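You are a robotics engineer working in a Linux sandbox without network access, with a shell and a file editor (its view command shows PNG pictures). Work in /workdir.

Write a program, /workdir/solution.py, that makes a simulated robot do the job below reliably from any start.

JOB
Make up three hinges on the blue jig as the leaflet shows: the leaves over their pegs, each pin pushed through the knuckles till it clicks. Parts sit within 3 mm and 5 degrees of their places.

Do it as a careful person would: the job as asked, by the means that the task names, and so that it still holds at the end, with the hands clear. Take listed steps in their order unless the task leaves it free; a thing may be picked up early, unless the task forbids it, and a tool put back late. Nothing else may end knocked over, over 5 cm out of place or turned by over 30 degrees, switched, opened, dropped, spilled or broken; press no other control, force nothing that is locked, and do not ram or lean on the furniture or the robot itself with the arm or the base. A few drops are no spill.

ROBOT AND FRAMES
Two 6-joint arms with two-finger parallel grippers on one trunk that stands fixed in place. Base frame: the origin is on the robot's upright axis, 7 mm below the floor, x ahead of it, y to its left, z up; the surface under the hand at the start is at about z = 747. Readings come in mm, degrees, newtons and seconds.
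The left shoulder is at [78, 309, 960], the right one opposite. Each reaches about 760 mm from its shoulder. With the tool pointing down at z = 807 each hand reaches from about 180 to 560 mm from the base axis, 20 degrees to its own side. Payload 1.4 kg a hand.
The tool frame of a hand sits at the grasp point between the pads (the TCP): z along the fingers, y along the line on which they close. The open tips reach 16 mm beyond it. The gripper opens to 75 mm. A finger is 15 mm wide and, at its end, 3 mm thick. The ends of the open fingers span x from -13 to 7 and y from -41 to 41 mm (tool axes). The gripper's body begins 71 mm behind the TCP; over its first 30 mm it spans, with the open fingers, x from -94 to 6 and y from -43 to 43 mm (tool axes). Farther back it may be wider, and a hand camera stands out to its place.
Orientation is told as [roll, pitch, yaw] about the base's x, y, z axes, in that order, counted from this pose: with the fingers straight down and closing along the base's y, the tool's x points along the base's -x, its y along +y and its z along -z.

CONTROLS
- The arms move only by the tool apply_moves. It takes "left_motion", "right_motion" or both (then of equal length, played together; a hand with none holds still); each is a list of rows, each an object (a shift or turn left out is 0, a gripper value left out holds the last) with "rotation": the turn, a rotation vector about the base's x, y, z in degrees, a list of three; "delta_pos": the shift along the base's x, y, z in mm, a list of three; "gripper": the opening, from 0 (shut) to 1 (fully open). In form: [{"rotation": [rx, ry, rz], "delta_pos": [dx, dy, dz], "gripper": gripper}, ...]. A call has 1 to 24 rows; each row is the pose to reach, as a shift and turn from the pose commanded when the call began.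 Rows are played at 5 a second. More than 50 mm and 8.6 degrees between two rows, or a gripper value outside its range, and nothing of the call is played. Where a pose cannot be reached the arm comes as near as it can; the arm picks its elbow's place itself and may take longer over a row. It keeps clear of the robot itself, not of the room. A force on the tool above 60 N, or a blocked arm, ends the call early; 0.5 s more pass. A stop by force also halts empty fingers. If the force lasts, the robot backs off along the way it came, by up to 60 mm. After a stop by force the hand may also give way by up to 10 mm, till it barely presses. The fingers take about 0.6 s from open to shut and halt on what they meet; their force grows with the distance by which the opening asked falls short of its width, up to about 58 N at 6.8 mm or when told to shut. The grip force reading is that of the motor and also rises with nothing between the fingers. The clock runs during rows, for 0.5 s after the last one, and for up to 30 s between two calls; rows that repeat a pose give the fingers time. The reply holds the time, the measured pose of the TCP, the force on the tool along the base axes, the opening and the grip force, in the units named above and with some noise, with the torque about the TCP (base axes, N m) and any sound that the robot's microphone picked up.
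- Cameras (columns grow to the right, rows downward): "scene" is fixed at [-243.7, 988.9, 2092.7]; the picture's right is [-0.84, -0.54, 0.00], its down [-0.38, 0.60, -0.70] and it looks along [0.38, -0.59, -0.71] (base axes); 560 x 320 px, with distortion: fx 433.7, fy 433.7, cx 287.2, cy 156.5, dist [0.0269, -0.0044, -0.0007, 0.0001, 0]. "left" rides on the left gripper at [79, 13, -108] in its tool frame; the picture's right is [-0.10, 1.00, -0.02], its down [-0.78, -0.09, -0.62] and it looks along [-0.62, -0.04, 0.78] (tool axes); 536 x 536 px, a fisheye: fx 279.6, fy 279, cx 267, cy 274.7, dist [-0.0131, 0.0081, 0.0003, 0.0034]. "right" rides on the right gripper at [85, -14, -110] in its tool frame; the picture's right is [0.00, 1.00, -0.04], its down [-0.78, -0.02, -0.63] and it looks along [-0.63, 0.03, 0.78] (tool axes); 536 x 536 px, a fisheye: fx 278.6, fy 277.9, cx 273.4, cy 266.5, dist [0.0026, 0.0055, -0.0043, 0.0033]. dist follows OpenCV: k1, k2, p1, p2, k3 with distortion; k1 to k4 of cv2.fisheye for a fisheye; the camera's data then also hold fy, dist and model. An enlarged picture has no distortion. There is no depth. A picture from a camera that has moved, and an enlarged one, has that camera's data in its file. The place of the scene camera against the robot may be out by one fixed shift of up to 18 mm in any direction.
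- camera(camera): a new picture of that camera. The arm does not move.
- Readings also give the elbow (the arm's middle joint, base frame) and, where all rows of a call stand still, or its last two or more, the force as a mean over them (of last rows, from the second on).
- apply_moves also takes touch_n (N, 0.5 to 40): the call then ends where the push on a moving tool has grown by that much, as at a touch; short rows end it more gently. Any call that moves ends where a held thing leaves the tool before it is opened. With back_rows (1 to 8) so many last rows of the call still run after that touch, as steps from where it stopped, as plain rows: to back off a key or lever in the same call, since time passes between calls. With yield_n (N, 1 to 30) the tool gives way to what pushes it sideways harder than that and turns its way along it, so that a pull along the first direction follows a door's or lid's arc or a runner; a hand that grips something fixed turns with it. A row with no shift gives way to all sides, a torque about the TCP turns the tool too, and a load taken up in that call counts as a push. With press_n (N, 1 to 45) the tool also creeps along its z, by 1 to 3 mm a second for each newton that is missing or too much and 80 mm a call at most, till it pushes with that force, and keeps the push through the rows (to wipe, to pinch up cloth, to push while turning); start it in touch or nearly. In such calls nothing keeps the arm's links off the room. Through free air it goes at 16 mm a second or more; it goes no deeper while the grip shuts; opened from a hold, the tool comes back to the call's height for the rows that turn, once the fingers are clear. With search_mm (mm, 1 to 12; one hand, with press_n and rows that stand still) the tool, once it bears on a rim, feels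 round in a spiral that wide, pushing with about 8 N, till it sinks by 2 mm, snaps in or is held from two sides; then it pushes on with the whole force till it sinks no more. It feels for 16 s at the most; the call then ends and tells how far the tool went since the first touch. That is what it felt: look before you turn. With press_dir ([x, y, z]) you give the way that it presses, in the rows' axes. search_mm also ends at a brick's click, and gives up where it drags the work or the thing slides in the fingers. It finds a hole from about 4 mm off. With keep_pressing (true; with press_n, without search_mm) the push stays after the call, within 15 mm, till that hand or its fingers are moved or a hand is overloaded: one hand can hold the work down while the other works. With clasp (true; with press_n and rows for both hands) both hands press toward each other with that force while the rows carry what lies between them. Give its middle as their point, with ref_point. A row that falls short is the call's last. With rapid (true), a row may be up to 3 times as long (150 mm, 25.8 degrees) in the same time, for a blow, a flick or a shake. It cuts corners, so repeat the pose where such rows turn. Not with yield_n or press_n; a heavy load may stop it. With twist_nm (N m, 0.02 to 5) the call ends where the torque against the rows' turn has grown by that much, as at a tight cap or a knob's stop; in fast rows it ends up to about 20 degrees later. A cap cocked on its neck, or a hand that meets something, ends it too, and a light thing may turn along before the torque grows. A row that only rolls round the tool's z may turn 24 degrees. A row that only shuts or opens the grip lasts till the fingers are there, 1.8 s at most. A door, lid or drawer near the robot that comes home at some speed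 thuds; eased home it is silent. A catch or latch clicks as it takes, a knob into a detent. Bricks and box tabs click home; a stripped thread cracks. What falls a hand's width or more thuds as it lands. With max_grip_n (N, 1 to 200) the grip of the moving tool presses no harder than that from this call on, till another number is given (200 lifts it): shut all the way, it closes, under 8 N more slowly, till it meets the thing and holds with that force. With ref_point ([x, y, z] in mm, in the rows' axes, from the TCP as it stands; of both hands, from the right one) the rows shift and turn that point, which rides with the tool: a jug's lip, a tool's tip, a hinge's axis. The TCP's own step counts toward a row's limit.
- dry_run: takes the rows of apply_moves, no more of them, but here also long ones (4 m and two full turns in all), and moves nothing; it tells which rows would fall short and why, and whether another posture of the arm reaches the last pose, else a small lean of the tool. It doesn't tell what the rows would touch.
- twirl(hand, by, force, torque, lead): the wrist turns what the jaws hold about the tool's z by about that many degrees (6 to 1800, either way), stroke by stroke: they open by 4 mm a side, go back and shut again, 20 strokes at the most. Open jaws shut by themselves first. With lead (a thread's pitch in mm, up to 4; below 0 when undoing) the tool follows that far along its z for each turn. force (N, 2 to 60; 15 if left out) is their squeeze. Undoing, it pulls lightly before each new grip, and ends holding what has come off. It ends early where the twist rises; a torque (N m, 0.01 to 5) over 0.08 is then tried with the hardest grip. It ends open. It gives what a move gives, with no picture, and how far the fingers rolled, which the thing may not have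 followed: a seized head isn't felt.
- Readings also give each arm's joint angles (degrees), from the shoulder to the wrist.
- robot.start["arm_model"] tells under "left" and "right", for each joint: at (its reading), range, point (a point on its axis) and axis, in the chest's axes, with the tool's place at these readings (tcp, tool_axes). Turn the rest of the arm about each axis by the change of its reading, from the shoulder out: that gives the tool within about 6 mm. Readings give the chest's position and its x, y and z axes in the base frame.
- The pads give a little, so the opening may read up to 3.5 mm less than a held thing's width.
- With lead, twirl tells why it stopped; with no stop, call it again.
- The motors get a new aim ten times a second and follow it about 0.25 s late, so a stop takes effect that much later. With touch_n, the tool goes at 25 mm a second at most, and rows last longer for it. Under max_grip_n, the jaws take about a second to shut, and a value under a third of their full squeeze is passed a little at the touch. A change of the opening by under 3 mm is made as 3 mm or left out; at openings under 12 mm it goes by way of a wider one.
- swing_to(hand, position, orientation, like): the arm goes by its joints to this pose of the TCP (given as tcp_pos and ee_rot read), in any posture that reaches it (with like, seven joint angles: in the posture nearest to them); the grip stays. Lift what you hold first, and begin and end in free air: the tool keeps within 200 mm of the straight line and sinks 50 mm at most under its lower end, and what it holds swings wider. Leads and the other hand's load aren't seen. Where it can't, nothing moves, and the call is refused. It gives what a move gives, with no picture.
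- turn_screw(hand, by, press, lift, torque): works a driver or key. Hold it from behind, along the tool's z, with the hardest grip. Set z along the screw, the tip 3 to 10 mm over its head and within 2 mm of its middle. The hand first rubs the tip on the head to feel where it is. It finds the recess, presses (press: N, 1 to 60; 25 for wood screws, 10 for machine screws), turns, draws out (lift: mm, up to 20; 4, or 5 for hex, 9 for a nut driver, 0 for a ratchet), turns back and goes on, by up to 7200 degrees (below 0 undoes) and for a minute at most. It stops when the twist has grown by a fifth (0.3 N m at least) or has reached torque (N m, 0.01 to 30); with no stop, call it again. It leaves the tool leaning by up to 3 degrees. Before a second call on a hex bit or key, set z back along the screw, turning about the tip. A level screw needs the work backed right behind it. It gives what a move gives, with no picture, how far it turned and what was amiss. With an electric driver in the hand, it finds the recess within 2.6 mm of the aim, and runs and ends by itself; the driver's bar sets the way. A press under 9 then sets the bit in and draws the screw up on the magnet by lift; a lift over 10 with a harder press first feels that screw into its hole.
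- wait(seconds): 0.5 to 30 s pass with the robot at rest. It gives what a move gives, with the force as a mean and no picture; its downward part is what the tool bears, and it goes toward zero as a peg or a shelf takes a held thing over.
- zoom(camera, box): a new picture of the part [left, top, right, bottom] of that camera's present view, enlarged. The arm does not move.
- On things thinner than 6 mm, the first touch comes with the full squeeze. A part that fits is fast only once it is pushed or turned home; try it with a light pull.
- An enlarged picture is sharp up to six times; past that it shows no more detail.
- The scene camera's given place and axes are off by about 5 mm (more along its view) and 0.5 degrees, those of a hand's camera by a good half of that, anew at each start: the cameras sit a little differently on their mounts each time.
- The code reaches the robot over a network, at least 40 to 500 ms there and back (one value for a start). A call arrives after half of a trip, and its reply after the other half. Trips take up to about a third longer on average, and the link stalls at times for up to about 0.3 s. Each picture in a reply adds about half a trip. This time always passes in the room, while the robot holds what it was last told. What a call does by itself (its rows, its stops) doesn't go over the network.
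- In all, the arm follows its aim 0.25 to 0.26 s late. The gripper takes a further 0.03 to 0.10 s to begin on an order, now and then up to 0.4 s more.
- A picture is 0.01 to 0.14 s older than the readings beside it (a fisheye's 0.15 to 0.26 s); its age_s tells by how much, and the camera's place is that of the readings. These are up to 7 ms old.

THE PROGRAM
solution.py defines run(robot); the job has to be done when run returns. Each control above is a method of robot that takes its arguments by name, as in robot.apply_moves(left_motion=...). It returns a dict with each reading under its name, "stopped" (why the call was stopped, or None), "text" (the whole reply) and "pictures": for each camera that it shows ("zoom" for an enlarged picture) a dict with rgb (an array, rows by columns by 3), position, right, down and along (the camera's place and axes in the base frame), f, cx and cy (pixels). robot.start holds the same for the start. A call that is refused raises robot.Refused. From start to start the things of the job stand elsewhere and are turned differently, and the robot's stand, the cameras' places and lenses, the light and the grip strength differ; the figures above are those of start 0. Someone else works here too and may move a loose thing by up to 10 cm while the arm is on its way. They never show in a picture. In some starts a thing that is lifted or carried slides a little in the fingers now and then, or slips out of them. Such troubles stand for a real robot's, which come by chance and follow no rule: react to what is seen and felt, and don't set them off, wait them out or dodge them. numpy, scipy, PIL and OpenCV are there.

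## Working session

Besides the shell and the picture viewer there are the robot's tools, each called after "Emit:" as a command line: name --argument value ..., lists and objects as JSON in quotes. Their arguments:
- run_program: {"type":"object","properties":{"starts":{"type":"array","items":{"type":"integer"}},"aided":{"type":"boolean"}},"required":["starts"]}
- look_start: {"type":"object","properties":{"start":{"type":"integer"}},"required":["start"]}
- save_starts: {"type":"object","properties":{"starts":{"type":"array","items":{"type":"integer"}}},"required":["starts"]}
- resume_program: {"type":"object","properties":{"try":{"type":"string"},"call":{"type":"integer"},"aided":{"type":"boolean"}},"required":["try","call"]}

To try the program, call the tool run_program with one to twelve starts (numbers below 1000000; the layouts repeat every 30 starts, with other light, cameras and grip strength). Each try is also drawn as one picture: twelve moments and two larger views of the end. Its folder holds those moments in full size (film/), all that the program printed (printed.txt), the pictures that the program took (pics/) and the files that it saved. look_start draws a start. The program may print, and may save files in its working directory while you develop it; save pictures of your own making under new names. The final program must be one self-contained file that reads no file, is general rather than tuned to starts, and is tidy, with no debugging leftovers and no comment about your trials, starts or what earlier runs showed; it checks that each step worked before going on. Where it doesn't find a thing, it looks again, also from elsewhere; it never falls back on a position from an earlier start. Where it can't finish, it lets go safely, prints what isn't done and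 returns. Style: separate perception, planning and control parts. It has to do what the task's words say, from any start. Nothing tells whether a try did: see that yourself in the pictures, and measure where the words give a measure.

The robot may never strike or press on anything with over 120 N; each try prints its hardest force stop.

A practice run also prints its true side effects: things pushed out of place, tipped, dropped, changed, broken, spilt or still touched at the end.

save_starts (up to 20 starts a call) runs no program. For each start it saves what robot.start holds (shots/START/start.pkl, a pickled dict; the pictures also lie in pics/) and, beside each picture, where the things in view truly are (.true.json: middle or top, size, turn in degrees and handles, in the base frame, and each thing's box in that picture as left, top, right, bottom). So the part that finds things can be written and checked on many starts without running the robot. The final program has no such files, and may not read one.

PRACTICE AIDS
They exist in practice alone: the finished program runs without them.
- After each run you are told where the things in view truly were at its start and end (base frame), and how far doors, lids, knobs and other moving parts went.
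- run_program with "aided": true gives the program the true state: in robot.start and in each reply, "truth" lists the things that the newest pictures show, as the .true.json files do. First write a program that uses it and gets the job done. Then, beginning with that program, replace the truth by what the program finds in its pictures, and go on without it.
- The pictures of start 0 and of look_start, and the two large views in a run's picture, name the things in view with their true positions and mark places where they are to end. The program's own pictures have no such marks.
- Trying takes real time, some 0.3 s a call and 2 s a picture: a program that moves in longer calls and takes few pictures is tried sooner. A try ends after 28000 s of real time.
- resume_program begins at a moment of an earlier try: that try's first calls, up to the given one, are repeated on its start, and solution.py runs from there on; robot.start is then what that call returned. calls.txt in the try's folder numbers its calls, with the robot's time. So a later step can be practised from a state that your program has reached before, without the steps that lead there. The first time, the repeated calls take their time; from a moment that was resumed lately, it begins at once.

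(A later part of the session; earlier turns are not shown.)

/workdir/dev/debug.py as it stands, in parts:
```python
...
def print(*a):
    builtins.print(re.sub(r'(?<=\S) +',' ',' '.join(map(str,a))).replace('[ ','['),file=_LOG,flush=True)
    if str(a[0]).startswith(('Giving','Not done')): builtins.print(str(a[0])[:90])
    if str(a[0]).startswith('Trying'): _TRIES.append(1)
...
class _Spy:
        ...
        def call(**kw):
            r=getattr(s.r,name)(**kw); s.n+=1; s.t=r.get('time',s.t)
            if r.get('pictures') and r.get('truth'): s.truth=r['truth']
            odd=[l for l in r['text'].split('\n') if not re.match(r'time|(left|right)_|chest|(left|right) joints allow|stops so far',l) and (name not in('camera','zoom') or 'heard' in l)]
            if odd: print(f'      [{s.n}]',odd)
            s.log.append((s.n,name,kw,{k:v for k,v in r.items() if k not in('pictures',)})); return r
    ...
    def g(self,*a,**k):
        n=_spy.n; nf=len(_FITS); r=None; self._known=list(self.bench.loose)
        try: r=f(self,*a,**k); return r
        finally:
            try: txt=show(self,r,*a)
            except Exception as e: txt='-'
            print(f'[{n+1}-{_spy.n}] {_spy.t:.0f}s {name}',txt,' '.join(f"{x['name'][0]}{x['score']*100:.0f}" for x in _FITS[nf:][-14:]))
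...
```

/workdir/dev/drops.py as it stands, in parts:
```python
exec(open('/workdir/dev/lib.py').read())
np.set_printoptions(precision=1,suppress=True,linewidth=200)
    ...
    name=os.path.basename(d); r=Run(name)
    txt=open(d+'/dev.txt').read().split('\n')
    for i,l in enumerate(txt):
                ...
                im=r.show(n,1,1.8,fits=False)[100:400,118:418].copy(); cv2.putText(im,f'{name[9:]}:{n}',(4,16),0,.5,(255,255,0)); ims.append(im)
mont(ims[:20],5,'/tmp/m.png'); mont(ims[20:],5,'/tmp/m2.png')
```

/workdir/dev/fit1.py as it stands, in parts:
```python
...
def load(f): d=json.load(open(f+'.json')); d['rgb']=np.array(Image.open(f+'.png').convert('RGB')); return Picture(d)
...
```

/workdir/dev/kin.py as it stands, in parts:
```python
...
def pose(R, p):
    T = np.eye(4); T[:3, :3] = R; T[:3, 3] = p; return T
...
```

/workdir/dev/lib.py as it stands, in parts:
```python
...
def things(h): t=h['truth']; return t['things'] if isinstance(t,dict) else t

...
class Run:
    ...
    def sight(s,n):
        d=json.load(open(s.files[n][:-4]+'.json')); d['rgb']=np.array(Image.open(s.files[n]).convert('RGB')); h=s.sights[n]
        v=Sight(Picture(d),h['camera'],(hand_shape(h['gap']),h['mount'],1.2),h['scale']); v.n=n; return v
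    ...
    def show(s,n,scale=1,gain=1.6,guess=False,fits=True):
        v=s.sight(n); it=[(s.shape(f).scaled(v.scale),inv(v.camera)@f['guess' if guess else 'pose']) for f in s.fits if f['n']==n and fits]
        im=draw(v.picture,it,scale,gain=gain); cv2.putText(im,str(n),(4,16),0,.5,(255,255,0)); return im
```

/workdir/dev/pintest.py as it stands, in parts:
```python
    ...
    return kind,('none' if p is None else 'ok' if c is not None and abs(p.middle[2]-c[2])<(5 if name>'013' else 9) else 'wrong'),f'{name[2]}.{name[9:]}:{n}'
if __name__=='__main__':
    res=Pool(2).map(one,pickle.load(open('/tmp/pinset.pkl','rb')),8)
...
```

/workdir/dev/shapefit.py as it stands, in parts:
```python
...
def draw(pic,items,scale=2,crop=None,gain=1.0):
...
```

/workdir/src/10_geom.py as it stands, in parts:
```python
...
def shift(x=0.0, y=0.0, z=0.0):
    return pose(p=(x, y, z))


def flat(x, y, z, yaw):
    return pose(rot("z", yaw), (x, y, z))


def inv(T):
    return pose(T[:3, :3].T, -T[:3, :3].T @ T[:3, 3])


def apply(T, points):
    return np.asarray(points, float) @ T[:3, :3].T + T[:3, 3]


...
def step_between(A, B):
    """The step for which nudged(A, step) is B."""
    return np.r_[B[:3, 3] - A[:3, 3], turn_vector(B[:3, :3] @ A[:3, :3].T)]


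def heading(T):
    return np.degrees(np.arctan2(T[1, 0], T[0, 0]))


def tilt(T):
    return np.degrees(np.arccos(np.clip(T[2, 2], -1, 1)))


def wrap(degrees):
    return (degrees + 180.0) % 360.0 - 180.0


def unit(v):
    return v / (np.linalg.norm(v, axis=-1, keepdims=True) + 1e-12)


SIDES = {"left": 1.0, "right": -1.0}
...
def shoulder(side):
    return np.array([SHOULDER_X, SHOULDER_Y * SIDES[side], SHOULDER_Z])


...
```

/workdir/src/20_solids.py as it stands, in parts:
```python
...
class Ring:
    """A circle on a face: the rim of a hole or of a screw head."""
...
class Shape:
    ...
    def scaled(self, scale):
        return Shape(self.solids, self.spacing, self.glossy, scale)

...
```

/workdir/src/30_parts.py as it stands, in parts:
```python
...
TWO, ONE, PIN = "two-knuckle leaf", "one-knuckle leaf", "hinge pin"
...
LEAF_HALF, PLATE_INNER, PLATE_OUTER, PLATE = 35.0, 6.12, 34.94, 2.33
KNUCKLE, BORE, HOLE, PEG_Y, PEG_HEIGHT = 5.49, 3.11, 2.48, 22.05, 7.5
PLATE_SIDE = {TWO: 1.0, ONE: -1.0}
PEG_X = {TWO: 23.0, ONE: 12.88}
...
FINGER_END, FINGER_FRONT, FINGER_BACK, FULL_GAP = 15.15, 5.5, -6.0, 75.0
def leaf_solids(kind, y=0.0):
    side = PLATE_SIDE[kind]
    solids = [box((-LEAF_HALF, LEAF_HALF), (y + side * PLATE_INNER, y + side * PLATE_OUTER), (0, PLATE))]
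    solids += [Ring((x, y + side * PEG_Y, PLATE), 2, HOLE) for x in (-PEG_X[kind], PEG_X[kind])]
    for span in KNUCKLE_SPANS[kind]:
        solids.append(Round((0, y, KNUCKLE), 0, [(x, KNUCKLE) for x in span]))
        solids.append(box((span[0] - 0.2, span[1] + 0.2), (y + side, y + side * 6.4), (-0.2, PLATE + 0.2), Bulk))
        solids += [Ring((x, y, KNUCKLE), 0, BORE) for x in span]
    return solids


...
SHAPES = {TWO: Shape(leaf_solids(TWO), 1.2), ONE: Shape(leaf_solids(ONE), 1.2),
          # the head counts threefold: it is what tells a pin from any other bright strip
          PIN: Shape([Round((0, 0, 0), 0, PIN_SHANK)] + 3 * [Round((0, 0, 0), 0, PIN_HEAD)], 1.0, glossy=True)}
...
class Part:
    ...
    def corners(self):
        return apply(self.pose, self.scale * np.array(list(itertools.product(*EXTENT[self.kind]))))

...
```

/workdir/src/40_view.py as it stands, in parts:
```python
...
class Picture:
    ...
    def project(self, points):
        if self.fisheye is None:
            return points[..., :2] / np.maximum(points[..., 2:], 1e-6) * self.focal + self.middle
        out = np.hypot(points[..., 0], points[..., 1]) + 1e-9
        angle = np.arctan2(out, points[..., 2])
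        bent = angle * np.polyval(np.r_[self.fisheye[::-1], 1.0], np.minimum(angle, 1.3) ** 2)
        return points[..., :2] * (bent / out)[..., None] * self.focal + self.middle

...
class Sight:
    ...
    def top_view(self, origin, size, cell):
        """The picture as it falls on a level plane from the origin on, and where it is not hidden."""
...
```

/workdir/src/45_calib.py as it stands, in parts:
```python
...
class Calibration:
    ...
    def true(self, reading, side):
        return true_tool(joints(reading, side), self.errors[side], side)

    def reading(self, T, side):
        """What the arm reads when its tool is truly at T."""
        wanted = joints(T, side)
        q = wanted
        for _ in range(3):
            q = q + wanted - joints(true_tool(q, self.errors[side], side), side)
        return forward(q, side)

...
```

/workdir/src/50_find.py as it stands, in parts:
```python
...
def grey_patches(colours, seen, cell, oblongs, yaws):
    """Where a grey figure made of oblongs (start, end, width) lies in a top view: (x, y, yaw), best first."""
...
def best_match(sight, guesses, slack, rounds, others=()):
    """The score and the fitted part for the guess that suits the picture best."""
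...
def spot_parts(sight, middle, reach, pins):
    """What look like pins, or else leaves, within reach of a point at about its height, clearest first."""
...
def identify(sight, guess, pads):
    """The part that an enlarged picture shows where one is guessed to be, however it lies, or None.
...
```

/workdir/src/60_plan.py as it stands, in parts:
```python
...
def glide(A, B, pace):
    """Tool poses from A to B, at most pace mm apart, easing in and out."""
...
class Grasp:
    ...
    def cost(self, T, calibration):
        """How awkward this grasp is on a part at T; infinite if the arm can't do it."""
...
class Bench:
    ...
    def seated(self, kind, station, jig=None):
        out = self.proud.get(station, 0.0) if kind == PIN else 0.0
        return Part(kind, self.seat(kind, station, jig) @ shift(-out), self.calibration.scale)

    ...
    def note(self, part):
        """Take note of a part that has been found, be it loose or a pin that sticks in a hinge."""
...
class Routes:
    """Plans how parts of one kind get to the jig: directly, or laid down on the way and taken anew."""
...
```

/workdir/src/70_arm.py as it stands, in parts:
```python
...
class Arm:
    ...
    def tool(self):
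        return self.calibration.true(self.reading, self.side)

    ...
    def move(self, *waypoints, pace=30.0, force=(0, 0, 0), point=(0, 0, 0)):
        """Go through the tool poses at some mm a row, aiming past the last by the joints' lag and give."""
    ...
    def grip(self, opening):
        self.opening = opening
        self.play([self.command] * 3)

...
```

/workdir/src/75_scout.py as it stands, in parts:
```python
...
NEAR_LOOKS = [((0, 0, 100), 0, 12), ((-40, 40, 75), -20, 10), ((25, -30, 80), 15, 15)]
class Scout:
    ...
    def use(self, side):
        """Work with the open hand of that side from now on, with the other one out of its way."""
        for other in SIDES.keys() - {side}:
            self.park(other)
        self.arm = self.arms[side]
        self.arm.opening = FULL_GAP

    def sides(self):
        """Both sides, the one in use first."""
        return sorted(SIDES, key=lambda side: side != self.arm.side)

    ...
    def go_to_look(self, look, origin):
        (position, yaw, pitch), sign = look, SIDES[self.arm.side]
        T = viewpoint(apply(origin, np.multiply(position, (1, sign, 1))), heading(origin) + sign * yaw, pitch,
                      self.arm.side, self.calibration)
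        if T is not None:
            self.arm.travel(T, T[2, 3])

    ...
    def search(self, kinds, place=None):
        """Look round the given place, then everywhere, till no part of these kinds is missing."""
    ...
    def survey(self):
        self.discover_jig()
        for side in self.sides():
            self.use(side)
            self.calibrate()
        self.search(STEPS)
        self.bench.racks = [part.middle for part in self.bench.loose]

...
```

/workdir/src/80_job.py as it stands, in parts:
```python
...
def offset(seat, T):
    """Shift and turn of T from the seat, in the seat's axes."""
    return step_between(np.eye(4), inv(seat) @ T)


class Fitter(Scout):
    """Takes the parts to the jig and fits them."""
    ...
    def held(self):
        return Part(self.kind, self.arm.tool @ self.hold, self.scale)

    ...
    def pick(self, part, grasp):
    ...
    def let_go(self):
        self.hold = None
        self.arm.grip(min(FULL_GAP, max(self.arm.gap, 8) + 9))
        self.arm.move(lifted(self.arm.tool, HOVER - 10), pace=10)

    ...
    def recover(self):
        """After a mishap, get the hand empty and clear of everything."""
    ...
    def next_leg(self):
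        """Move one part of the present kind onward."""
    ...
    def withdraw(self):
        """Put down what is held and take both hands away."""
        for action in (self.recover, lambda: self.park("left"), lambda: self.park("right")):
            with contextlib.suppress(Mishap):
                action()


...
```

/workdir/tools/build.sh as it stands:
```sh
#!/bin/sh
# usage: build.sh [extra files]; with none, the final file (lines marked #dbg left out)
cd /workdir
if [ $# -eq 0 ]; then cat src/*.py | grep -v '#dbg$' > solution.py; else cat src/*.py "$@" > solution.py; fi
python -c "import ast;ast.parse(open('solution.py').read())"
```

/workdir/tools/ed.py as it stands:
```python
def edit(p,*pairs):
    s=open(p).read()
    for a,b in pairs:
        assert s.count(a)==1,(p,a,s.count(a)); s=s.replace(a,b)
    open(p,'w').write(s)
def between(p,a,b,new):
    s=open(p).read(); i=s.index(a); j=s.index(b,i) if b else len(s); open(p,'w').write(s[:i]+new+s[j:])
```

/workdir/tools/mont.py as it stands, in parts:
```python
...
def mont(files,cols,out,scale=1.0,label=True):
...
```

```bash
cd /workdir && cat > dev/collect.py <<'EOF'


# ---------------- data collection (development only)
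TRAVEL_HEIGHT=38.0
def _things(r):
    t=r.get('truth') or []
    return t['things'] if isinstance(t,dict) else t
def _map(f,robot):
    th={tuple(t['centre']):t for _,_,_,r in robot.log for t in _things(r) if t['name'] in SHAPES}
    A=[];B=[]
    for p in f.bench.loose:
        c=p.corners.mean(0); t=min([t for t in th.values() if t['name']==p.kind],key=lambda t:np.linalg.norm(c-t['centre']))
        A.append(t['centre']);B.append(c)
    A=np.array(A);B=np.array(B)
    return flat(*least_squares(lambda v:(apply(flat(*v),A)-B).ravel(),np.zeros(4),loss='soft_l1').x)
def _drop(f,part,grasp,y,rng):
    f.pick(part,grasp); arm=f.arm; J=f.calibration.jig; here=offset(J,f.held.pose)
    way=np.sign(y-here[1]); yaw=heading(inv(J)@f.held.pose)+rng.normal()*rng.choice([3,3,15]); x=rng.uniform(0,15)+abs(y)/10
    A=J@flat(x,y,22,yaw)@inv(f.hold); B=J@flat(x,y+way*50,22,yaw)@inv(f.hold)
    arm.move(shift(z=A[2,3]-arm.tool[2,3])@arm.tool)
    rows=glide(arm.command,f.calibration.reading(B,arm.side),30)[:24]
    k=int(np.argmin([np.linalg.norm(f.calibration.true(T,arm.side)[:3,3]-A[:3,3]) for T in rows])); rows=rows[:k+2]
    steps=[step_between(arm.command,T).tolist() for T in rows]
    arm.note(arm.call(arm.robot.apply_moves,**{f"{arm.side}_motion":[{"delta_pos":s[:3],"rotation":s[3:],"gripper":0.0 if i<k-1 else (arm.gap+4)/FULL_GAP} for i,s in enumerate(steps)]})); arm.command=arm.reading
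    f.let_go(); arm.grip(FULL_GAP); arm.look()
def run(robot):
    f=Fitter(robot); f.survey(); M=_map(f,robot); pickle.dump(M,open('map.pkl','wb'))
    rng=np.random.default_rng(int(f.arm.lens.rgb.sum())%100000); used=[]
    for kind in (TWO,ONE):
        f.kind=kind; f.routes[kind]=Routes(kind,f.bench)
        if kind==TWO:
            want=rng.choice([1,2])
            for _ in range(6):
                if len(f.bench.fitted)>=want: break
                with contextlib.suppress(Mishap): f.recover(); f.next_leg()
        for part in [p for p in f.bench.loose if p.kind==kind]:
            grasp=min(f.routes[kind].grasps,key=lambda g:g.cost(part.pose,f.calibration)); sg=SIDES[grasp.side]
            ys=[sg*rng.choice([rng.uniform(30,70),rng.uniform(-20,140),rng.uniform(140,330)]) for _ in range(40)]
            y=next((y for y in ys if all(abs(y-u)>65 for u in used) and abs(y-offset(f.calibration.jig,part.pose)[1])>30),ys[0]); used.append(y)
            with contextlib.suppress(Mishap): f.recover(); _drop(f,part,grasp,y-PLATE_SIDE[kind]*15,rng)
    f.recover(); print('DROPPED',robot.n)
    th={}
    for side in f.sides():
        f.use(side); f.go_to_look(((-30,170,160),0,12),f.calibration.jig); f.arm.look()
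        th.update({tuple(t['centre']):t for t in _things(robot.log[-1][3]) if t['name'] in (TWO,ONE)})
    seats=[f.bench.seated(*s).corners.mean(0) for s in f.bench.fitted]
    places=[apply(M,t['centre']) for t in th.values()]; places=[p for p in places if all(np.linalg.norm(p-s)>5 for s in seats)]
    places.sort(key=lambda p:-p[1]*SIDES[f.arm.side])
    for p in places:
        f.use(min(SIDES,key=lambda s:np.linalg.norm(p-shoulder(s))))
        for look in NEAR_LOOKS+[((0,0,45),0,20)]:
            f.go_to_look(look,shift(*p[:2]+rng.uniform(-15,15,2),f.calibration.jig[2,3]))
            f.arm.look(); f.arm.look(p+np.array(list(itertools.product((-40,40),(-30,30),(-8,8)))))
    f.withdraw()
EOF
tools/build.sh dev/collect.py dev/debug.py
```

```text
(no output)
```

Emit:
run_program --starts '[30,32,33,35,38,39,42,44,47,49]' --aided true

```text
start 30: the program ran to its end; ended at 328 s after 228 calls; force stops 0; side effects: none; picture: runs/018_start30/film.png
truly, at the start (base frame, mm): two-knuckle leaf middle [534.0, -256.0, 766.0], turned -93.0 degrees; one-knuckle leaf middle [530.0, 253.0, 766.0], turned -100.0 degrees; two-knuckle leaf middle [518.0, 323.0, 766.0], turned -83.0 degrees; one-knuckle leaf middle [554.0, -342.0, 766.0], turned -78.0 degrees; two-knuckle leaf middle [541.0, 184.0, 766.0], turned -89.0 degrees; one-knuckle leaf middle [555.0, -411.0, 766.0], turned -93.0 degrees; hinge pin middle [436.0, -270.0, 766.0], turned -89.0 degrees; hinge pin middle [437.0, -312.0, 766.0], turned -89.0 degrees; hinge pin middle [438.0, -354.0, 766.0], turned -89.0 degrees; hinge leaflet middle [721.0, 89.0, 882.0], turned -86.0 degrees
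truly, at the end (base frame, mm): two-knuckle leaf middle [502.0, -123.0, 777.0], turned -89.0 degrees; one-knuckle leaf middle [534.0, 224.0, 761.0], turned -94.0 degrees; two-knuckle leaf middle [498.0, 73.0, 777.0], turned -89.0 degrees; one-knuckle leaf middle [556.0, -365.0, 758.0], turned -88.0 degrees; two-knuckle leaf middle [516.0, 72.0, 786.0], turned -82.0 degrees; one-knuckle leaf middle [548.0, -377.0, 763.0], turned -102.0 degrees; hinge pin middle [436.0, -270.0, 766.0], turned -89.0 degrees; hinge pin middle [437.0, -312.0, 766.0], turned -89.0 degrees; hinge pin middle [438.0, -354.0, 766.0], turned -89.0 degrees
retries 0

start 32: the program ran to its end; ended at 443 s after 319 calls; force stops 0; side effects: none; picture: runs/018_start32/film.png
truly, at the start (base frame, mm): two-knuckle leaf middle [496.0, -286.0, 751.0], turned -107.0 degrees; one-knuckle leaf middle [585.0, 292.0, 751.0], turned -87.0 degrees; two-knuckle leaf middle [568.0, 213.0, 751.0], turned -99.0 degrees; one-knuckle leaf middle [485.0, -377.0, 751.0], turned -82.0 degrees; two-knuckle leaf middle [548.0, 145.0, 751.0], turned -92.0 degrees; one-knuckle leaf middle [468.0, -456.0, 751.0], turned -93.0 degrees; hinge pin middle [373.0, -285.0, 752.0], turned -99.0 degrees; hinge pin middle [367.0, -327.0, 752.0], turned -99.0 degrees; hinge pin middle [360.0, -370.0, 752.0], turned -99.0 degrees; hinge leaflet middle [732.0, -48.0, 864.0], turned -112.0 degrees
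truly, at the end (base frame, mm): two-knuckle leaf middle [464.0, -156.0, 763.0], turned -99.0 degrees; one-knuckle leaf middle [586.0, 293.0, 751.0], turned -88.0 degrees; two-knuckle leaf middle [571.0, 252.0, 748.0], turned -93.0 degrees; one-knuckle leaf middle [534.0, -222.0, 738.0], turned -60.0 degrees; two-knuckle leaf middle [526.0, 95.0, 741.0], turned -99.0 degrees; one-knuckle leaf middle [465.0, -400.0, 748.0], turned -94.0 degrees; hinge pin middle [373.0, -285.0, 752.0], turned -99.0 degrees; hinge pin middle [367.0, -327.0, 752.0], turned -99.0 degrees; hinge pin middle [360.0, -370.0, 752.0], turned -99.0 degrees
retries 0

start 33: the program ran to its end; ended at 382 s after 253 calls; force stops 0; side effects: none; picture: runs/018_start33/film.png
truly, at the start (base frame, mm): two-knuckle leaf middle [442.0, 485.0, 755.0], turned -73.0 degrees; one-knuckle leaf middle [576.0, -69.0, 755.0], turned -83.0 degrees; two-knuckle leaf middle [474.0, 430.0, 755.0], turned -79.0 degrees; one-knuckle leaf middle [582.0, -150.0, 755.0], turned -79.0 degrees; two-knuckle leaf middle [487.0, 359.0, 755.0], turned -79.0 degrees; one-knuckle leaf middle [595.0, -221.0, 755.0], turned -79.0 degrees; hinge pin middle [457.0, -105.0, 755.0], turned -79.0 degrees; hinge pin middle [465.0, -146.0, 755.0], turned -79.0 degrees; hinge pin middle [473.0, -189.0, 755.0], turned -79.0 degrees
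truly, at the end (base frame, mm): two-knuckle leaf middle [462.0, 244.0, 767.0], turned -79.0 degrees; one-knuckle leaf middle [568.0, -87.0, 755.0], turned -82.0 degrees; two-knuckle leaf middle [481.0, 146.0, 767.0], turned -79.0 degrees; one-knuckle leaf middle [572.0, -118.0, 757.0], turned -79.0 degrees; two-knuckle leaf middle [488.0, 337.0, 753.0], turned -79.0 degrees; one-knuckle leaf middle [503.0, 41.0, 767.0], turned -85.0 degrees; hinge pin middle [457.0, -105.0, 755.0], turned -79.0 degrees; hinge pin middle [465.0, -146.0, 755.0], turned -79.0 degrees; hinge pin middle [473.0, -189.0, 755.0], turned -79.0 degrees
retries 0

start 35: the program ran to its end; ended at 341 s after 256 calls; force stops 0; side effects: none; picture: runs/018_start35/film.png
truly, at the start (base frame, mm): two-knuckle leaf middle [419.0, 527.0, 769.0], turned -76.0 degrees; one-knuckle leaf middle [426.0, 457.0, 769.0], turned -67.0 degrees; two-knuckle leaf middle [561.0, -54.0, 769.0], turned -72.0 degrees; one-knuckle leaf middle [574.0, -119.0, 769.0], turned -74.0 degrees; two-knuckle leaf middle [442.0, 388.0, 769.0], turned -76.0 degrees; one-knuckle leaf middle [596.0, -185.0, 769.0], turned -76.0 degrees; hinge pin middle [450.0, -74.0, 770.0], turned -76.0 degrees; hinge pin middle [461.0, -119.0, 770.0], turned -76.0 degrees; hinge pin middle [473.0, -164.0, 770.0], turned -76.0 degrees; hinge leaflet middle [655.0, 252.0, 876.0], turned -77.0 degrees
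truly, at the end (base frame, mm): two-knuckle leaf middle [434.0, 281.0, 783.0], turned -76.0 degrees; one-knuckle leaf middle [411.0, 411.0, 764.0], turned -68.0 degrees; two-knuckle leaf middle [525.0, -39.0, 766.0], turned -69.0 degrees; one-knuckle leaf middle [505.0, -2.0, 764.0], turned -71.0 degrees; two-knuckle leaf middle [456.0, 283.0, 793.0], turned -74.0 degrees; one-knuckle leaf middle [569.0, -160.0, 765.0], turned -70.0 degrees; hinge pin middle [450.0, -74.0, 770.0], turned -76.0 degrees; hinge pin middle [461.0, -119.0, 770.0], turned -76.0 degrees; hinge pin middle [473.0, -164.0, 770.0], turned -76.0 degrees
retries 0

start 38: the program ran to its end; ended at 398 s after 231 calls; force stops 0; side effects: none; picture: runs/018_start38/film.png
truly, at the start (base frame, mm): two-knuckle leaf middle [624.0, -131.0, 750.0], turned -67.0 degrees; one-knuckle leaf middle [514.0, 433.0, 750.0], turned -97.0 degrees; two-knuckle leaf middle [530.0, 361.0, 750.0], turned -77.0 degrees; one-knuckle leaf middle [647.0, -206.0, 750.0], turned -89.0 degrees; two-knuckle leaf middle [534.0, 292.0, 750.0], turned -78.0 degrees; one-knuckle leaf middle [660.0, -284.0, 750.0], turned -78.0 degrees; hinge pin middle [517.0, -169.0, 751.0], turned -78.0 degrees; hinge pin middle [527.0, -214.0, 751.0], turned -78.0 degrees; hinge pin middle [536.0, -259.0, 751.0], turned -78.0 degrees
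truly, at the end (base frame, mm): two-knuckle leaf middle [633.0, -80.0, 745.0], turned -68.0 degrees; one-knuckle leaf middle [514.0, 433.0, 750.0], turned -97.0 degrees; two-knuckle leaf middle [511.0, 185.0, 763.0], turned -78.0 degrees; one-knuckle leaf middle [634.0, -207.0, 750.0], turned -92.0 degrees; two-knuckle leaf middle [534.0, 81.0, 763.0], turned -78.0 degrees; one-knuckle leaf middle [597.0, -140.0, 748.0], turned -81.0 degrees; hinge pin middle [517.0, -169.0, 751.0], turned -78.0 degrees; hinge pin middle [527.0, -214.0, 751.0], turned -78.0 degrees; hinge pin middle [536.0, -259.0, 751.0], turned -78.0 degrees
retries 0

start 39: the program ran to its end; ended at 351 s after 241 calls; force stops 0; side effects: none; picture: runs/018_start39/film.png
truly, at the start (base frame, mm): two-knuckle leaf middle [497.0, 329.0, 764.0], turned -78.0 degrees; one-knuckle leaf middle [534.0, 199.0, 764.0], turned -85.0 degrees; two-knuckle leaf middle [523.0, 260.0, 764.0], turned -83.0 degrees; one-knuckle leaf middle [636.0, -318.0, 764.0], turned -78.0 degrees; two-knuckle leaf middle [645.0, -398.0, 764.0], turned -70.0 degrees; one-knuckle leaf middle [624.0, -236.0, 764.0], turned -91.0 degrees; hinge pin middle [509.0, -273.0, 765.0], turned -78.0 degrees; hinge pin middle [519.0, -318.0, 765.0], turned -78.0 degrees; hinge pin middle [528.0, -361.0, 765.0], turned -78.0 degrees
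truly, at the end (base frame, mm): two-knuckle leaf middle [504.0, 79.0, 777.0], turned -78.0 degrees; one-knuckle leaf middle [500.0, 125.0, 757.0], turned -84.0 degrees; two-knuckle leaf middle [525.0, 227.0, 760.0], turned -78.0 degrees; one-knuckle leaf middle [645.0, -346.0, 756.0], turned -79.0 degrees; two-knuckle leaf middle [602.0, -297.0, 756.0], turned -79.0 degrees; one-knuckle leaf middle [628.0, -276.0, 762.0], turned -88.0 degrees; hinge pin middle [509.0, -273.0, 765.0], turned -78.0 degrees; hinge pin middle [519.0, -318.0, 765.0], turned -78.0 degrees; hinge pin middle [528.0, -361.0, 765.0], turned -78.0 degrees
retries 0

start 42: the program ran to its end; ended at 280 s after 216 calls; force stops 0; side effects: none; picture: runs/018_start42/film.png
truly, at the start (base frame, mm): two-knuckle leaf middle [534.0, 362.0, 757.0], turned -77.0 degrees; one-knuckle leaf middle [547.0, -234.0, 757.0], turned -88.0 degrees; two-knuckle leaf middle [528.0, 284.0, 757.0], turned -88.0 degrees; one-knuckle leaf middle [547.0, -296.0, 757.0], turned -97.0 degrees; two-knuckle leaf middle [531.0, 212.0, 757.0], turned -88.0 degrees; one-knuckle leaf middle [553.0, -378.0, 757.0], turned -88.0 degrees; hinge pin middle [433.0, -241.0, 758.0], turned -88.0 degrees; hinge pin middle [434.0, -285.0, 758.0], turned -88.0 degrees; hinge pin middle [436.0, -329.0, 758.0], turned -88.0 degrees
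truly, at the end (base frame, mm): two-knuckle leaf middle [490.0, 105.0, 770.0], turned -88.0 degrees; one-knuckle leaf middle [525.0, -62.0, 761.0], turned -91.0 degrees; two-knuckle leaf middle [521.0, 228.0, 760.0], turned -86.0 degrees; one-knuckle leaf middle [535.0, -190.0, 752.0], turned -136.0 degrees; two-knuckle leaf middle [531.0, 211.0, 757.0], turned -87.0 degrees; one-knuckle leaf middle [532.0, -258.0, 756.0], turned -88.0 degrees; hinge pin middle [433.0, -241.0, 758.0], turned -88.0 degrees; hinge pin middle [434.0, -285.0, 758.0], turned -88.0 degrees; hinge pin middle [436.0, -329.0, 758.0], turned -88.0 degrees
retries 0

start 44: the program ran to its end; ended at 574 s after 289 calls; force stops 0; side effects: none; picture: runs/018_start44/film.png
truly, at the start (base frame, mm): two-knuckle leaf middle [584.0, 187.0, 757.0], turned -117.0 degrees; one-knuckle leaf middle [450.0, -394.0, 757.0], turned -92.0 degrees; two-knuckle leaf middle [576.0, 97.0, 757.0], turned -103.0 degrees; one-knuckle leaf middle [555.0, 15.0, 757.0], turned 79.0 degrees; two-knuckle leaf middle [437.0, -546.0, 757.0], turned -84.0 degrees; one-knuckle leaf middle [437.0, -460.0, 757.0], turned 86.0 degrees; hinge pin middle [344.0, -386.0, 757.0], turned -103.0 degrees; hinge pin middle [335.0, -427.0, 757.0], turned -103.0 degrees; hinge pin middle [325.0, -467.0, 757.0], turned -103.0 degrees; hinge leaflet middle [683.0, -299.0, 868.0], turned -88.0 degrees
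truly, at the end (base frame, mm): two-knuckle leaf middle [494.0, 76.0, 744.0], turned -30.0 degrees; one-knuckle leaf middle [463.0, -274.0, 778.0], turned -97.0 degrees; two-knuckle leaf middle [508.0, -14.0, 746.0], turned -103.0 degrees; one-knuckle leaf middle [563.0, 58.0, 749.0], turned 76.0 degrees; two-knuckle leaf middle [446.0, -260.0, 768.0], turned -103.0 degrees; one-knuckle leaf middle [414.0, -347.0, 746.0], turned -80.0 degrees; hinge pin middle [344.0, -386.0, 757.0], turned -103.0 degrees; hinge pin middle [335.0, -427.0, 757.0], turned -103.0 degrees; hinge pin middle [325.0, -467.0, 757.0], turned -103.0 degrees
retries 0

start 47: the program ran to its end; ended at 322 s after 228 calls; force stops 0; side effects: none; picture: runs/018_start47/film.png
truly, at the start (base frame, mm): two-knuckle leaf middle [596.0, -237.0, 760.0], turned 105.0 degrees; one-knuckle leaf middle [456.0, 348.0, 760.0], turned 116.0 degrees; two-knuckle leaf middle [484.0, 279.0, 760.0], turned -75.0 degrees; one-knuckle leaf middle [631.0, -304.0, 760.0], turned -67.0 degrees; two-knuckle leaf middle [502.0, 209.0, 760.0], turned -75.0 degrees; one-knuckle leaf middle [651.0, -372.0, 760.0], turned -73.0 degrees; hinge pin middle [506.0, -257.0, 760.0], turned -75.0 degrees; hinge pin middle [516.0, -297.0, 760.0], turned -75.0 degrees; hinge pin middle [527.0, -338.0, 760.0], turned -75.0 degrees
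truly, at the end (base frame, mm): two-knuckle leaf middle [568.0, -186.0, 746.0], turned -73.0 degrees; one-knuckle leaf middle [480.0, 270.0, 760.0], turned 131.0 degrees; two-knuckle leaf middle [486.0, 91.0, 771.0], turned -75.0 degrees; one-knuckle leaf middle [537.0, -60.0, 764.0], turned -82.0 degrees; two-knuckle leaf middle [511.0, -4.0, 771.0], turned -75.0 degrees; one-knuckle leaf middle [607.0, -264.0, 755.0], turned -73.0 degrees; hinge pin middle [506.0, -257.0, 760.0], turned -75.0 degrees; hinge pin middle [516.0, -297.0, 760.0], turned -75.0 degrees; hinge pin middle [527.0, -338.0, 760.0], turned -75.0 degrees
retries 0

start 49: the program ran to its end; ended at 310 s after 247 calls; force stops 0; side effects: none; picture: runs/018_start49/film.png
truly, at the start (base frame, mm): two-knuckle leaf middle [533.0, 392.0, 765.0], turned -91.0 degrees; one-knuckle leaf middle [616.0, -173.0, 765.0], turned -91.0 degrees; two-knuckle leaf middle [546.0, 325.0, 765.0], turned -97.0 degrees; one-knuckle leaf middle [627.0, -242.0, 765.0], turned -95.0 degrees; two-knuckle leaf middle [556.0, 264.0, 765.0], turned -98.0 degrees; one-knuckle leaf middle [638.0, -327.0, 765.0], turned -81.0 degrees; hinge pin middle [503.0, -207.0, 766.0], turned -81.0 degrees; hinge pin middle [510.0, -249.0, 766.0], turned -81.0 degrees; hinge pin middle [516.0, -292.0, 766.0], turned -81.0 degrees
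truly, at the end (base frame, mm): two-knuckle leaf middle [519.0, 143.0, 777.0], turned -81.0 degrees; one-knuckle leaf middle [613.0, -175.0, 765.0], turned -92.0 degrees; two-knuckle leaf middle [546.0, 356.0, 763.0], turned -81.0 degrees; one-knuckle leaf middle [638.0, -221.0, 762.0], turned -98.0 degrees; two-knuckle leaf middle [538.0, 292.0, 761.0], turned -81.0 degrees; one-knuckle leaf middle [623.0, -265.0, 765.0], turned -95.0 degrees; hinge pin middle [503.0, -207.0, 766.0], turned -81.0 degrees; hinge pin middle [510.0, -249.0, 766.0], turned -81.0 degrees
retries 0
```

```bash
cd /workdir && cat > dev/lostset.py <<'EOF'
exec(open('/workdir/dev/lib.py').read())
def lost_cases():
    out=[]
    for d in sorted(glob.glob('/workdir/runs/018_start*')):
        name=os.path.basename(d); r=Run(name); M=pickle.load(open(d+'/map.pkl','rb'))
        n0=int(re.search(r'DROPPED (\d+)',open(d+'/dev.txt').read()).group(1))
        ns=[n for n in sorted(r.sights) if n>n0][2:]
        for i in range(0,len(ns)-7,8):
            g=ns[i:i+8]; v=r.sight(g[1])
            th=[t for t in things(r.calls[g[0]][2]) if t['name'] in (TWO,ONE)]
            t=min(th,key=lambda t:np.linalg.norm(v.picture.project(apply(inv(v.camera)@M,t['centre']))-v.picture.size/2))
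            out.append(dict(run=name,ns=g,kind=t['name'],centre=apply(M,t['centre']),t=t,M=M,others=[x for x in th if x is not t]))
    return out
if __name__=='__main__':
    C=lost_cases(); pickle.dump(C,open('/tmp/lost.pkl','wb')); ims=[]
    for i,c in enumerate(C):
        im=cv2.resize(Run(c['run']).show(c['ns'][1],1,1.9,fits=False),(200,200),interpolation=cv2.INTER_AREA); cv2.putText(im,f"#{i} {c['kind'][:3]}",(60,16),0,.5,(255,255,255)); ims.append(im)
    mont(ims,8,'/tmp/m.png'); print(len(C))
EOF
python dev/lostset.py
```

```text
46
```

View /tmp/m.png

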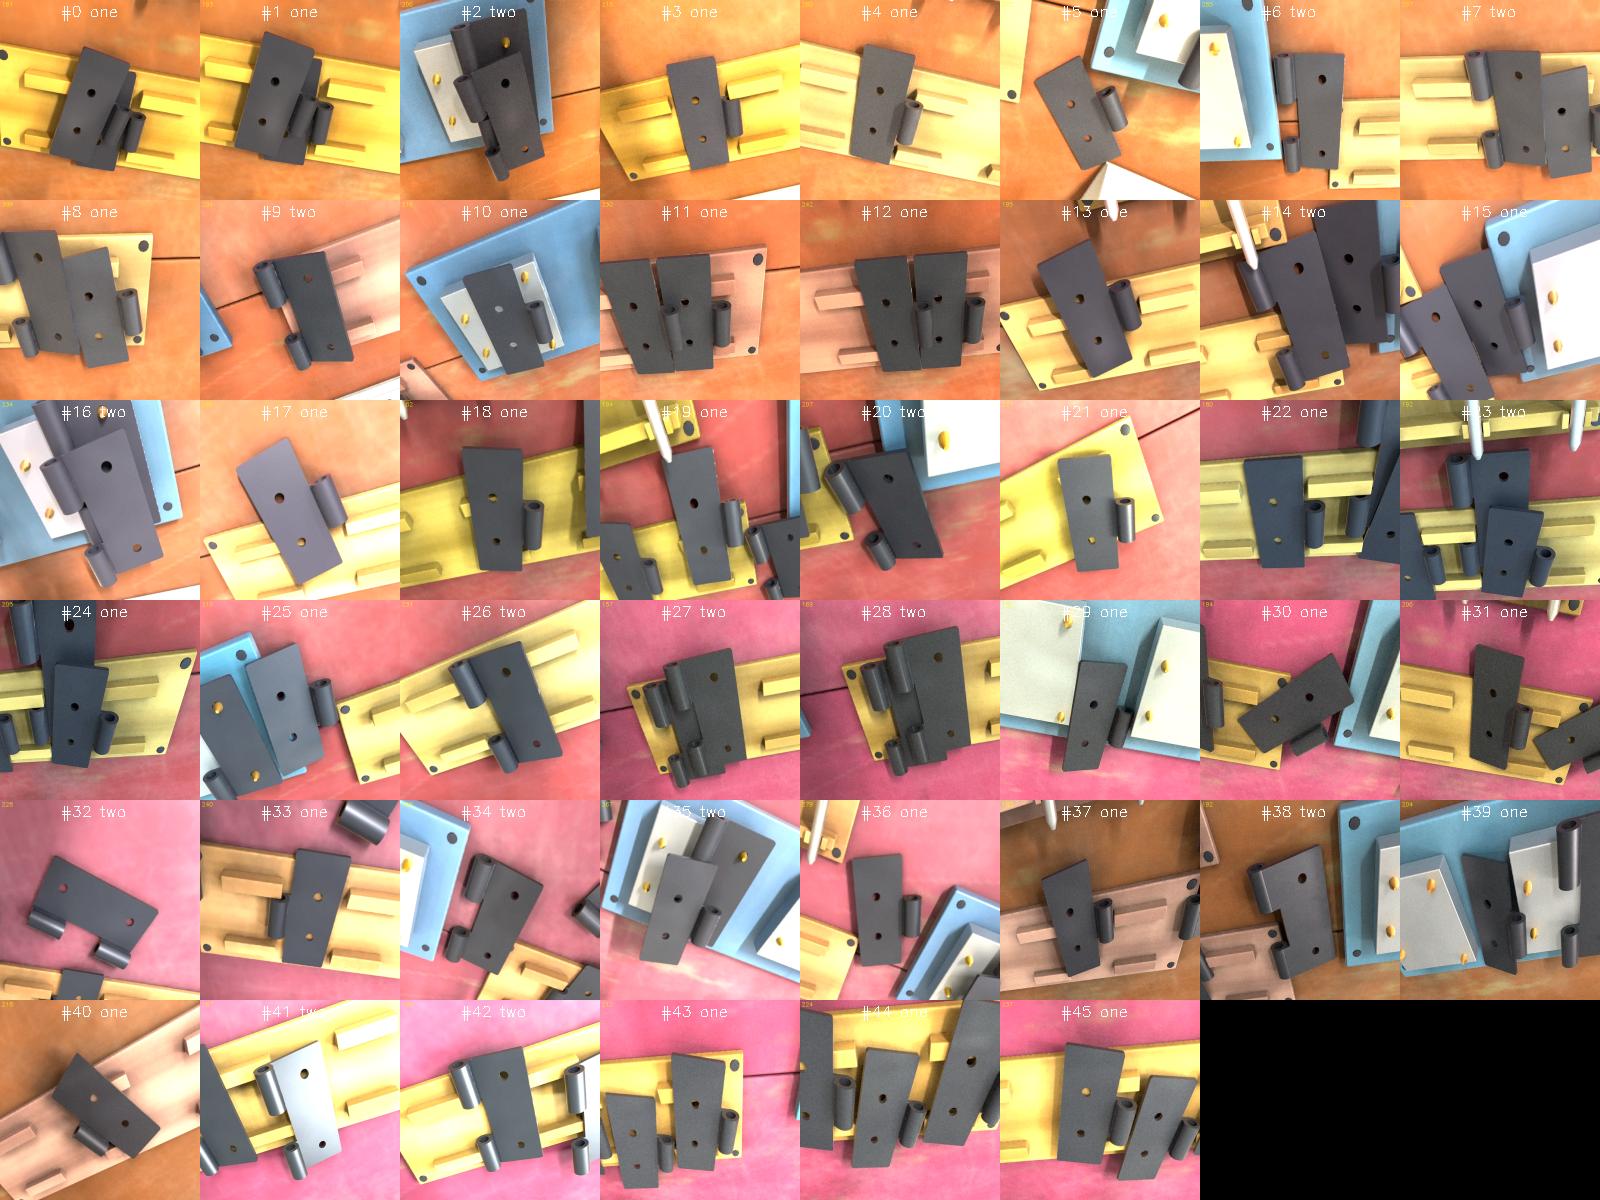

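```bash
cd /workdir && cat > dev/losttest.py <<'EOF'
exec(open('/workdir/dev/lib.py').read())
from multiprocessing import Pool
np.set_printoptions(precision=1,suppress=True,linewidth=200)
C=pickle.load(open('/tmp/lost.pkl','rb'))
def right(c,p,tol=6):
    t=c['t']; d=p.corners.mean(0)-c['centre']
    ax=abs(90-np.degrees(np.arccos(abs(p.pose[2,0]))))
    return p.kind==c['kind'] and np.linalg.norm(d)<tol+3 and abs(ax-abs(90-t['tilt']))<5 and tilt(p.pose)<90
def one(i):
    c=C[i]; r=Run(c['run']); out=[]
    for k in range(4):
        n,z=c['ns'][2*k:2*k+2]; v=r.sight(n); h=r.sights[n]; tool=h['camera']@h['mount']; pads=h['jig'][2,3]
        t0=time.time(); G=spot_parts(v,np.r_[tool[:2,3],pads-11],170,False); e=v.camera[:3,3]
        j=[j for j,g in enumerate(G) if np.linalg.norm(np.cross(g.corners.mean(0)-e,unit(c['centre']-e)))<18]
        res='-'; P=None
        for q in j[:2]:
            p=identify(r.sight(z),G[q],pads)
            if p is None: res=f'{q}n'; continue
            s=best_match(r.sight(z),[p],(.3,.3,.3,.3,.3,.3,0),1)[0]
            other=any(right(dict(c,t=t,kind=t['name'],centre=apply(c['M'],t['centre'])),p) for t in c['others'])
            res=f'{q}:{s*100:.0f}'+('' if right(c,p) else 'o' if other else 'X')
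            if right(c,p): P=p.pose; break
        out.append((res,P,time.time()-t0))
    return out
if __name__=='__main__':
    idx=[int(a) for a in sys.argv[1:]] or range(len(C))
    R=Pool(2).map(one,idx,1)
    for i,o in zip(idx,R):
        J=Run(C[i]['run']).cal[2]; P=[x[1] for x in o if x[1] is not None]
        if len(P)<4: print(i,C[i]['kind'][:3],' '.join(f'{x[0]:7}' for x in o),offset(J,P[-1]).round() if P else '')
    print(sum(x[1] is not None for o in R for x in o),'of',4*len(R),'wrong',sum('X' in x[0] for o in R for x in o),'t',np.mean([x[2] for o in R for x in o]))
    if len(R)==len(C): pickle.dump(R,open('/tmp/lostres.pkl','wb'))
EOF
time python dev/losttest.py
```

```text
1 one 0:74o   0:76o   0:71o   0:76o   
2 two -       -       2n      -       
9 two 1:67X   -       2:84    2:82    [ 42. 188. -19.  25.   0.  -0.]
14 two 3:74    3:77    1:65X   3:65    [  14. -226.  -19.   -1.  -15.    7.]
15 one 1:74    1n      4:68    4:71    [  -1. -151.  -12.   19.   -0.    5.]
16 two -       -       -       -       
19 one 1:72    1:78    -       3:74    [  18. -197.  -15.    0.  -17.   -3.]
20 two 4:83    2:78    -       1:82    [  65. -175.  -24.   20.    6.   11.]
23 two -       -       -       -       
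25 one 2:73    3:75    4:75    3n      [  6. 179. -26. -22.  -1.  -6.]
28 two 1:70o   0:70o   2n      1:71o   
29 one 3:87    -       1:80    5:85    [ 30. -40. -15. -26.   1.  -4.]
35 two 7n      4n      6n      5n      
38 two 1:83X   1:80X   1:83X   1:87X   
39 one -       4:78    5:59X   6n      [ 12. -31.  -1.  25.  -2.  -7.]
145 of 184 wrong 7 t 2.2189045781674595
real	3m28.752s
user	6m47.049s
sys	0m2.995s
```

```bash
cd /workdir && cat > dev/lostview.py <<'EOF'
exec(open('/workdir/dev/losttest.py').read().split("if __name__")[0])
ims=[]
for a in sys.argv[1:]:
    i,k,hh=map(int,a.split(',')); c=C[i]; r=Run(c['run'])
    n,z=c['ns'][2*k:2*k+2]; v=r.sight(n); h=r.sights[n]; tool=h['camera']@h['mount']; pads=h['jig'][2,3]
    G=spot_parts(v,np.r_[tool[:2,3],pads+hh],170,False); e=v.camera[:3,3]
    j=[j for j,g in enumerate(G) if np.linalg.norm(np.cross(g.corners.mean(0)-e,unit(c['centre']-e)))<25]
    w=r.sight(z); print(a,j,len(G),offset(h['jig'],shift(*c['centre']))[:3],c['t']['tilt'],c['t']['foot_top_z'])
    ims.append(cv2.resize(draw(w.picture,[(SHAPES[G[q].kind].scaled(v.scale),inv(w.camera)@G[q].pose) for q in j],1,gain=1.8),(380,380),interpolation=cv2.INTER_AREA))
    P=[p for p in [identify(w,G[q],pads) for q in j] if p]; print([(p.kind[:3],offset(h['jig'],p.pose)) for p in P])
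    ims.append(cv2.resize(draw(w.picture,[(SHAPES[p.kind].scaled(v.scale),inv(w.camera)@p.pose) for p in P],1,gain=1.8),(380,380),interpolation=cv2.INTER_AREA))
mont(ims,4,'/tmp/m.png')
EOF
python dev/lostview.py 2,0,8 16,1,8 35,0,8 38,0,-11 39,2,-11 9,0,-11
```

```text
2,0,8 [1, 4, 9] 10 [ -1.  113.8   3.9] 90 [771.0, 783.0]
[('two', array([18.9, 94.3, 11.3, -8.9,  0.8,  5.9]))]
16,1,8 [1] 7 [ 21.7 120.4  14.1] 90 [783.0, 803.0]
[('two', array([ 22.3, 105.6,  22.7,  -3.5, 174.9, -36.5]))]
35,0,8 [2, 5] 7 [ -1.3 -80.9   3.9] 90 [763.0, 774.0]
[]
38,0,-11 [1] 3 [   7.5 -174.1  -20.3] 90 [733.0, 759.0]
[('two', array([   7. , -184.3,   -8.3,   -4.5,  175.4,  -35. ]))]
39,2,-11 [4, 5] 7 [  9.7 -44.4  -2.3] 90 [751.0, 778.0]
[('one', array([   9.2,  -72.6,  -11.9, -154.9,   10. ,   -3.6]))]
9,0,-11 [1] 6 [ 42.4 200.  -11.2] 90 [739.0, 767.0]
[('one', array([  41.7,  186.8,  -17.3, -154.5,    0.4,    0.5]))]
```

View /tmp/m.png

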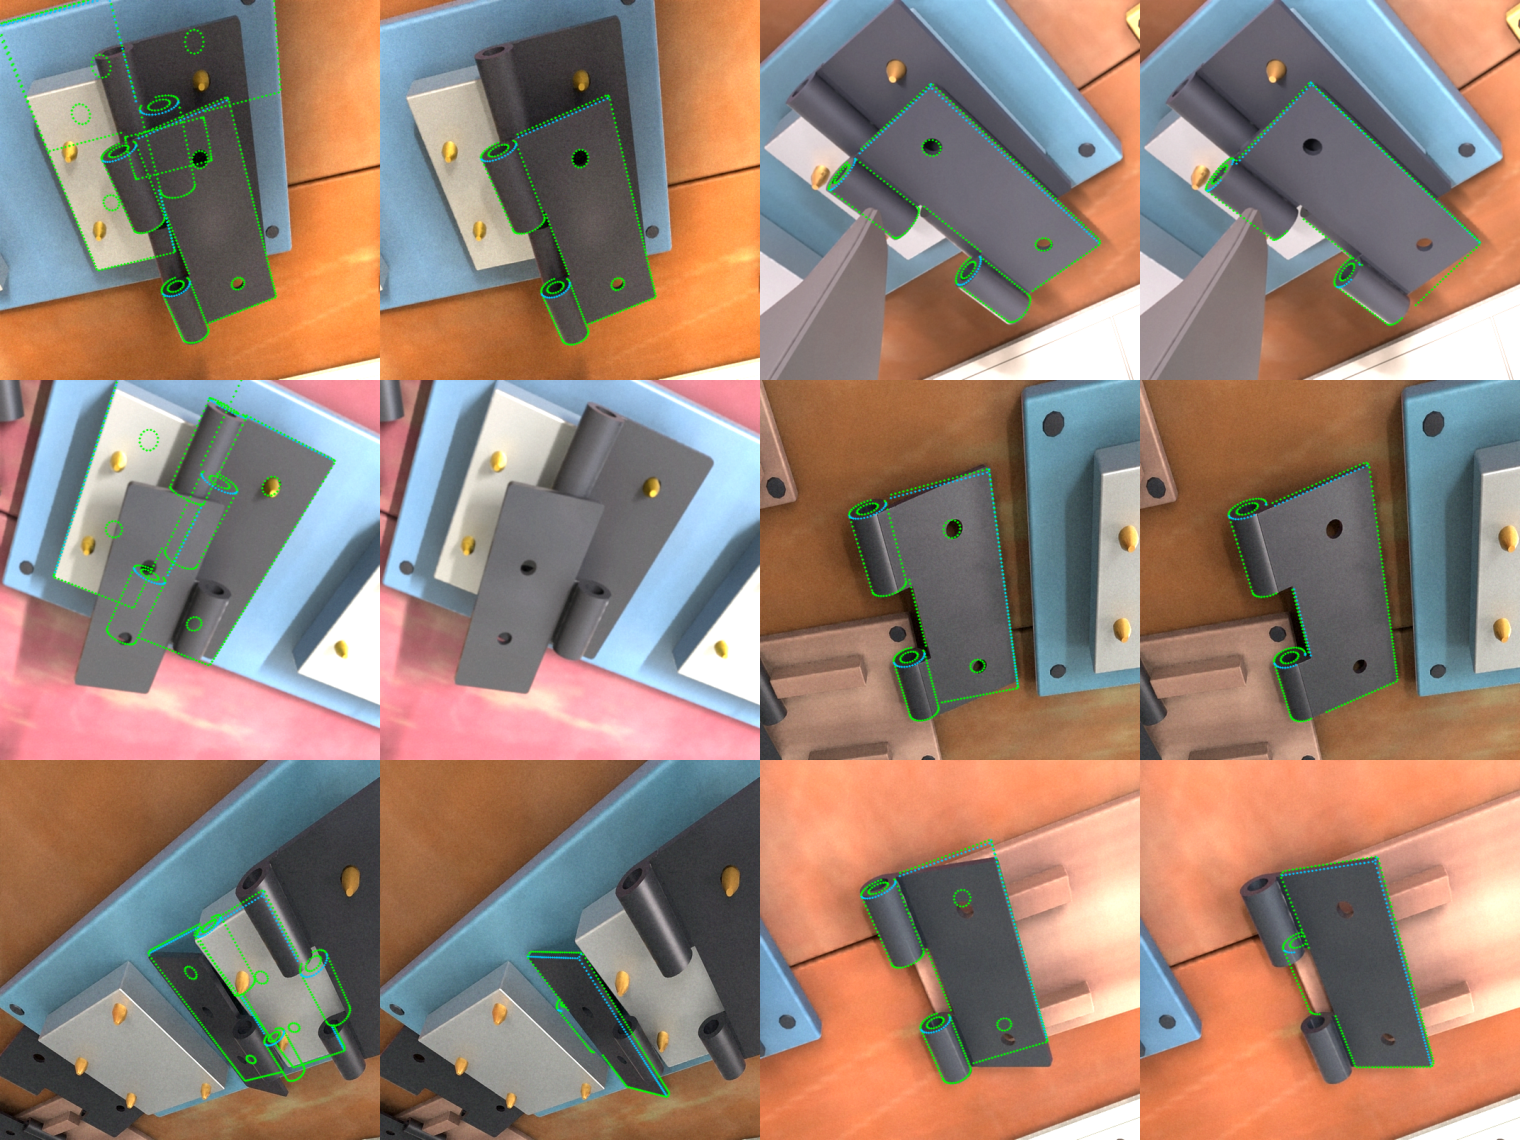

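```bash
cd /workdir && python - <<'EOF'
exec(open('tools/ed.py').read())
edit('src/30_parts.py',("    solids += [Ring((x, y + side * PEG_Y, PLATE), 2, HOLE) for x in (-PEG_X[kind], PEG_X[kind])]\n",
"    solids += [Ring((x, y + side * PEG_Y, z), 2, HOLE) for x in (-PEG_X[kind], PEG_X[kind]) for z in (0, PLATE)]\n"))
EOF
cat > dev/patchtest.py <<'EOF'
exec(open('/workdir/dev/losttest.py').read().split("if __name__")[0])
def one(i):
    c=C[i]; r=Run(c['run']); out=[]
    for k in range(4):
        n=c['ns'][2*k]; v=r.sight(n); h=r.sights[n]; tool=h['camera']@h['mount']; pads=h['jig'][2,3]; e=v.camera[:3,3]; row=[]
        for hh in (-11,6):
            o=np.r_[tool[:2,3]-170,pads+hh]; col,seen=v.top_view(o,(340,340),1.5)
            F=grey_patches(col,seen,1.5,np.array([(-LEAF_HALF, LEAF_HALF, PLATE_OUTER - PLATE_INNER)])*v.scale,np.arange(-90,90,4.))
            j=[j for j,(x,y,yaw) in enumerate(F) if np.linalg.norm(np.cross(o+[x,y,0]-e,unit(c['centre']-e)))<13 and abs(wrap(2*(yaw-c['t']['yaw']-90-heading(c['M']))))<30]
            row.append(j[0] if j else -1)
        out.append(row)
    return out
R=np.array(Pool(2).map(one,range(len(C))))
for i,o in enumerate(R):
    if (o<0).any() or o.max()>8: print(i,o.tolist())
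print((R>=0).mean((0,1)),(R>=0).any(2).mean())
EOF
python dev/patchtest.py
```

```text
1 [[2, -1], [1, 0], [1, -1], [1, -1]]
2 [[-1, -1], [-1, -1], [3, -1], [-1, -1]]
3 [[0, 9], [0, 3], [0, 8], [0, 7]]
5 [[6, 10], [7, 7], [5, 12], [5, 10]]
6 [[1, 9], [0, 3], [0, 8], [0, 8]]
7 [[2, -1], [2, 2], [1, 2], [1, 5]]
15 [[4, -1], [2, -1], [5, 7], [3, 2]]
16 [[-1, 0], [-1, 2], [-1, 0], [-1, -1]]
20 [[6, 7], [5, -1], [6, 6], [4, 5]]
22 [[0, 0], [0, 1], [0, 3], [0, -1]]
23 [[-1, 5], [-1, -1], [-1, 1], [-1, 2]]
24 [[1, -1], [2, -1], [3, -1], [1, 2]]
25 [[1, 5], [4, 4], [7, 9], [1, 5]]
30 [[7, 10], [0, 3], [4, 13], [4, 10]]
35 [[3, 1], [12, 11], [3, 1], [2, -1]]
38 [[1, 5], [0, 4], [3, 9], [2, 4]]
39 [[0, 1], [4, 3], [6, 10], [1, 1]]
43 [[1, 5], [0, 7], [1, -1], [0, 4]]
[0.9 0.9] 0.9728260869565217
```

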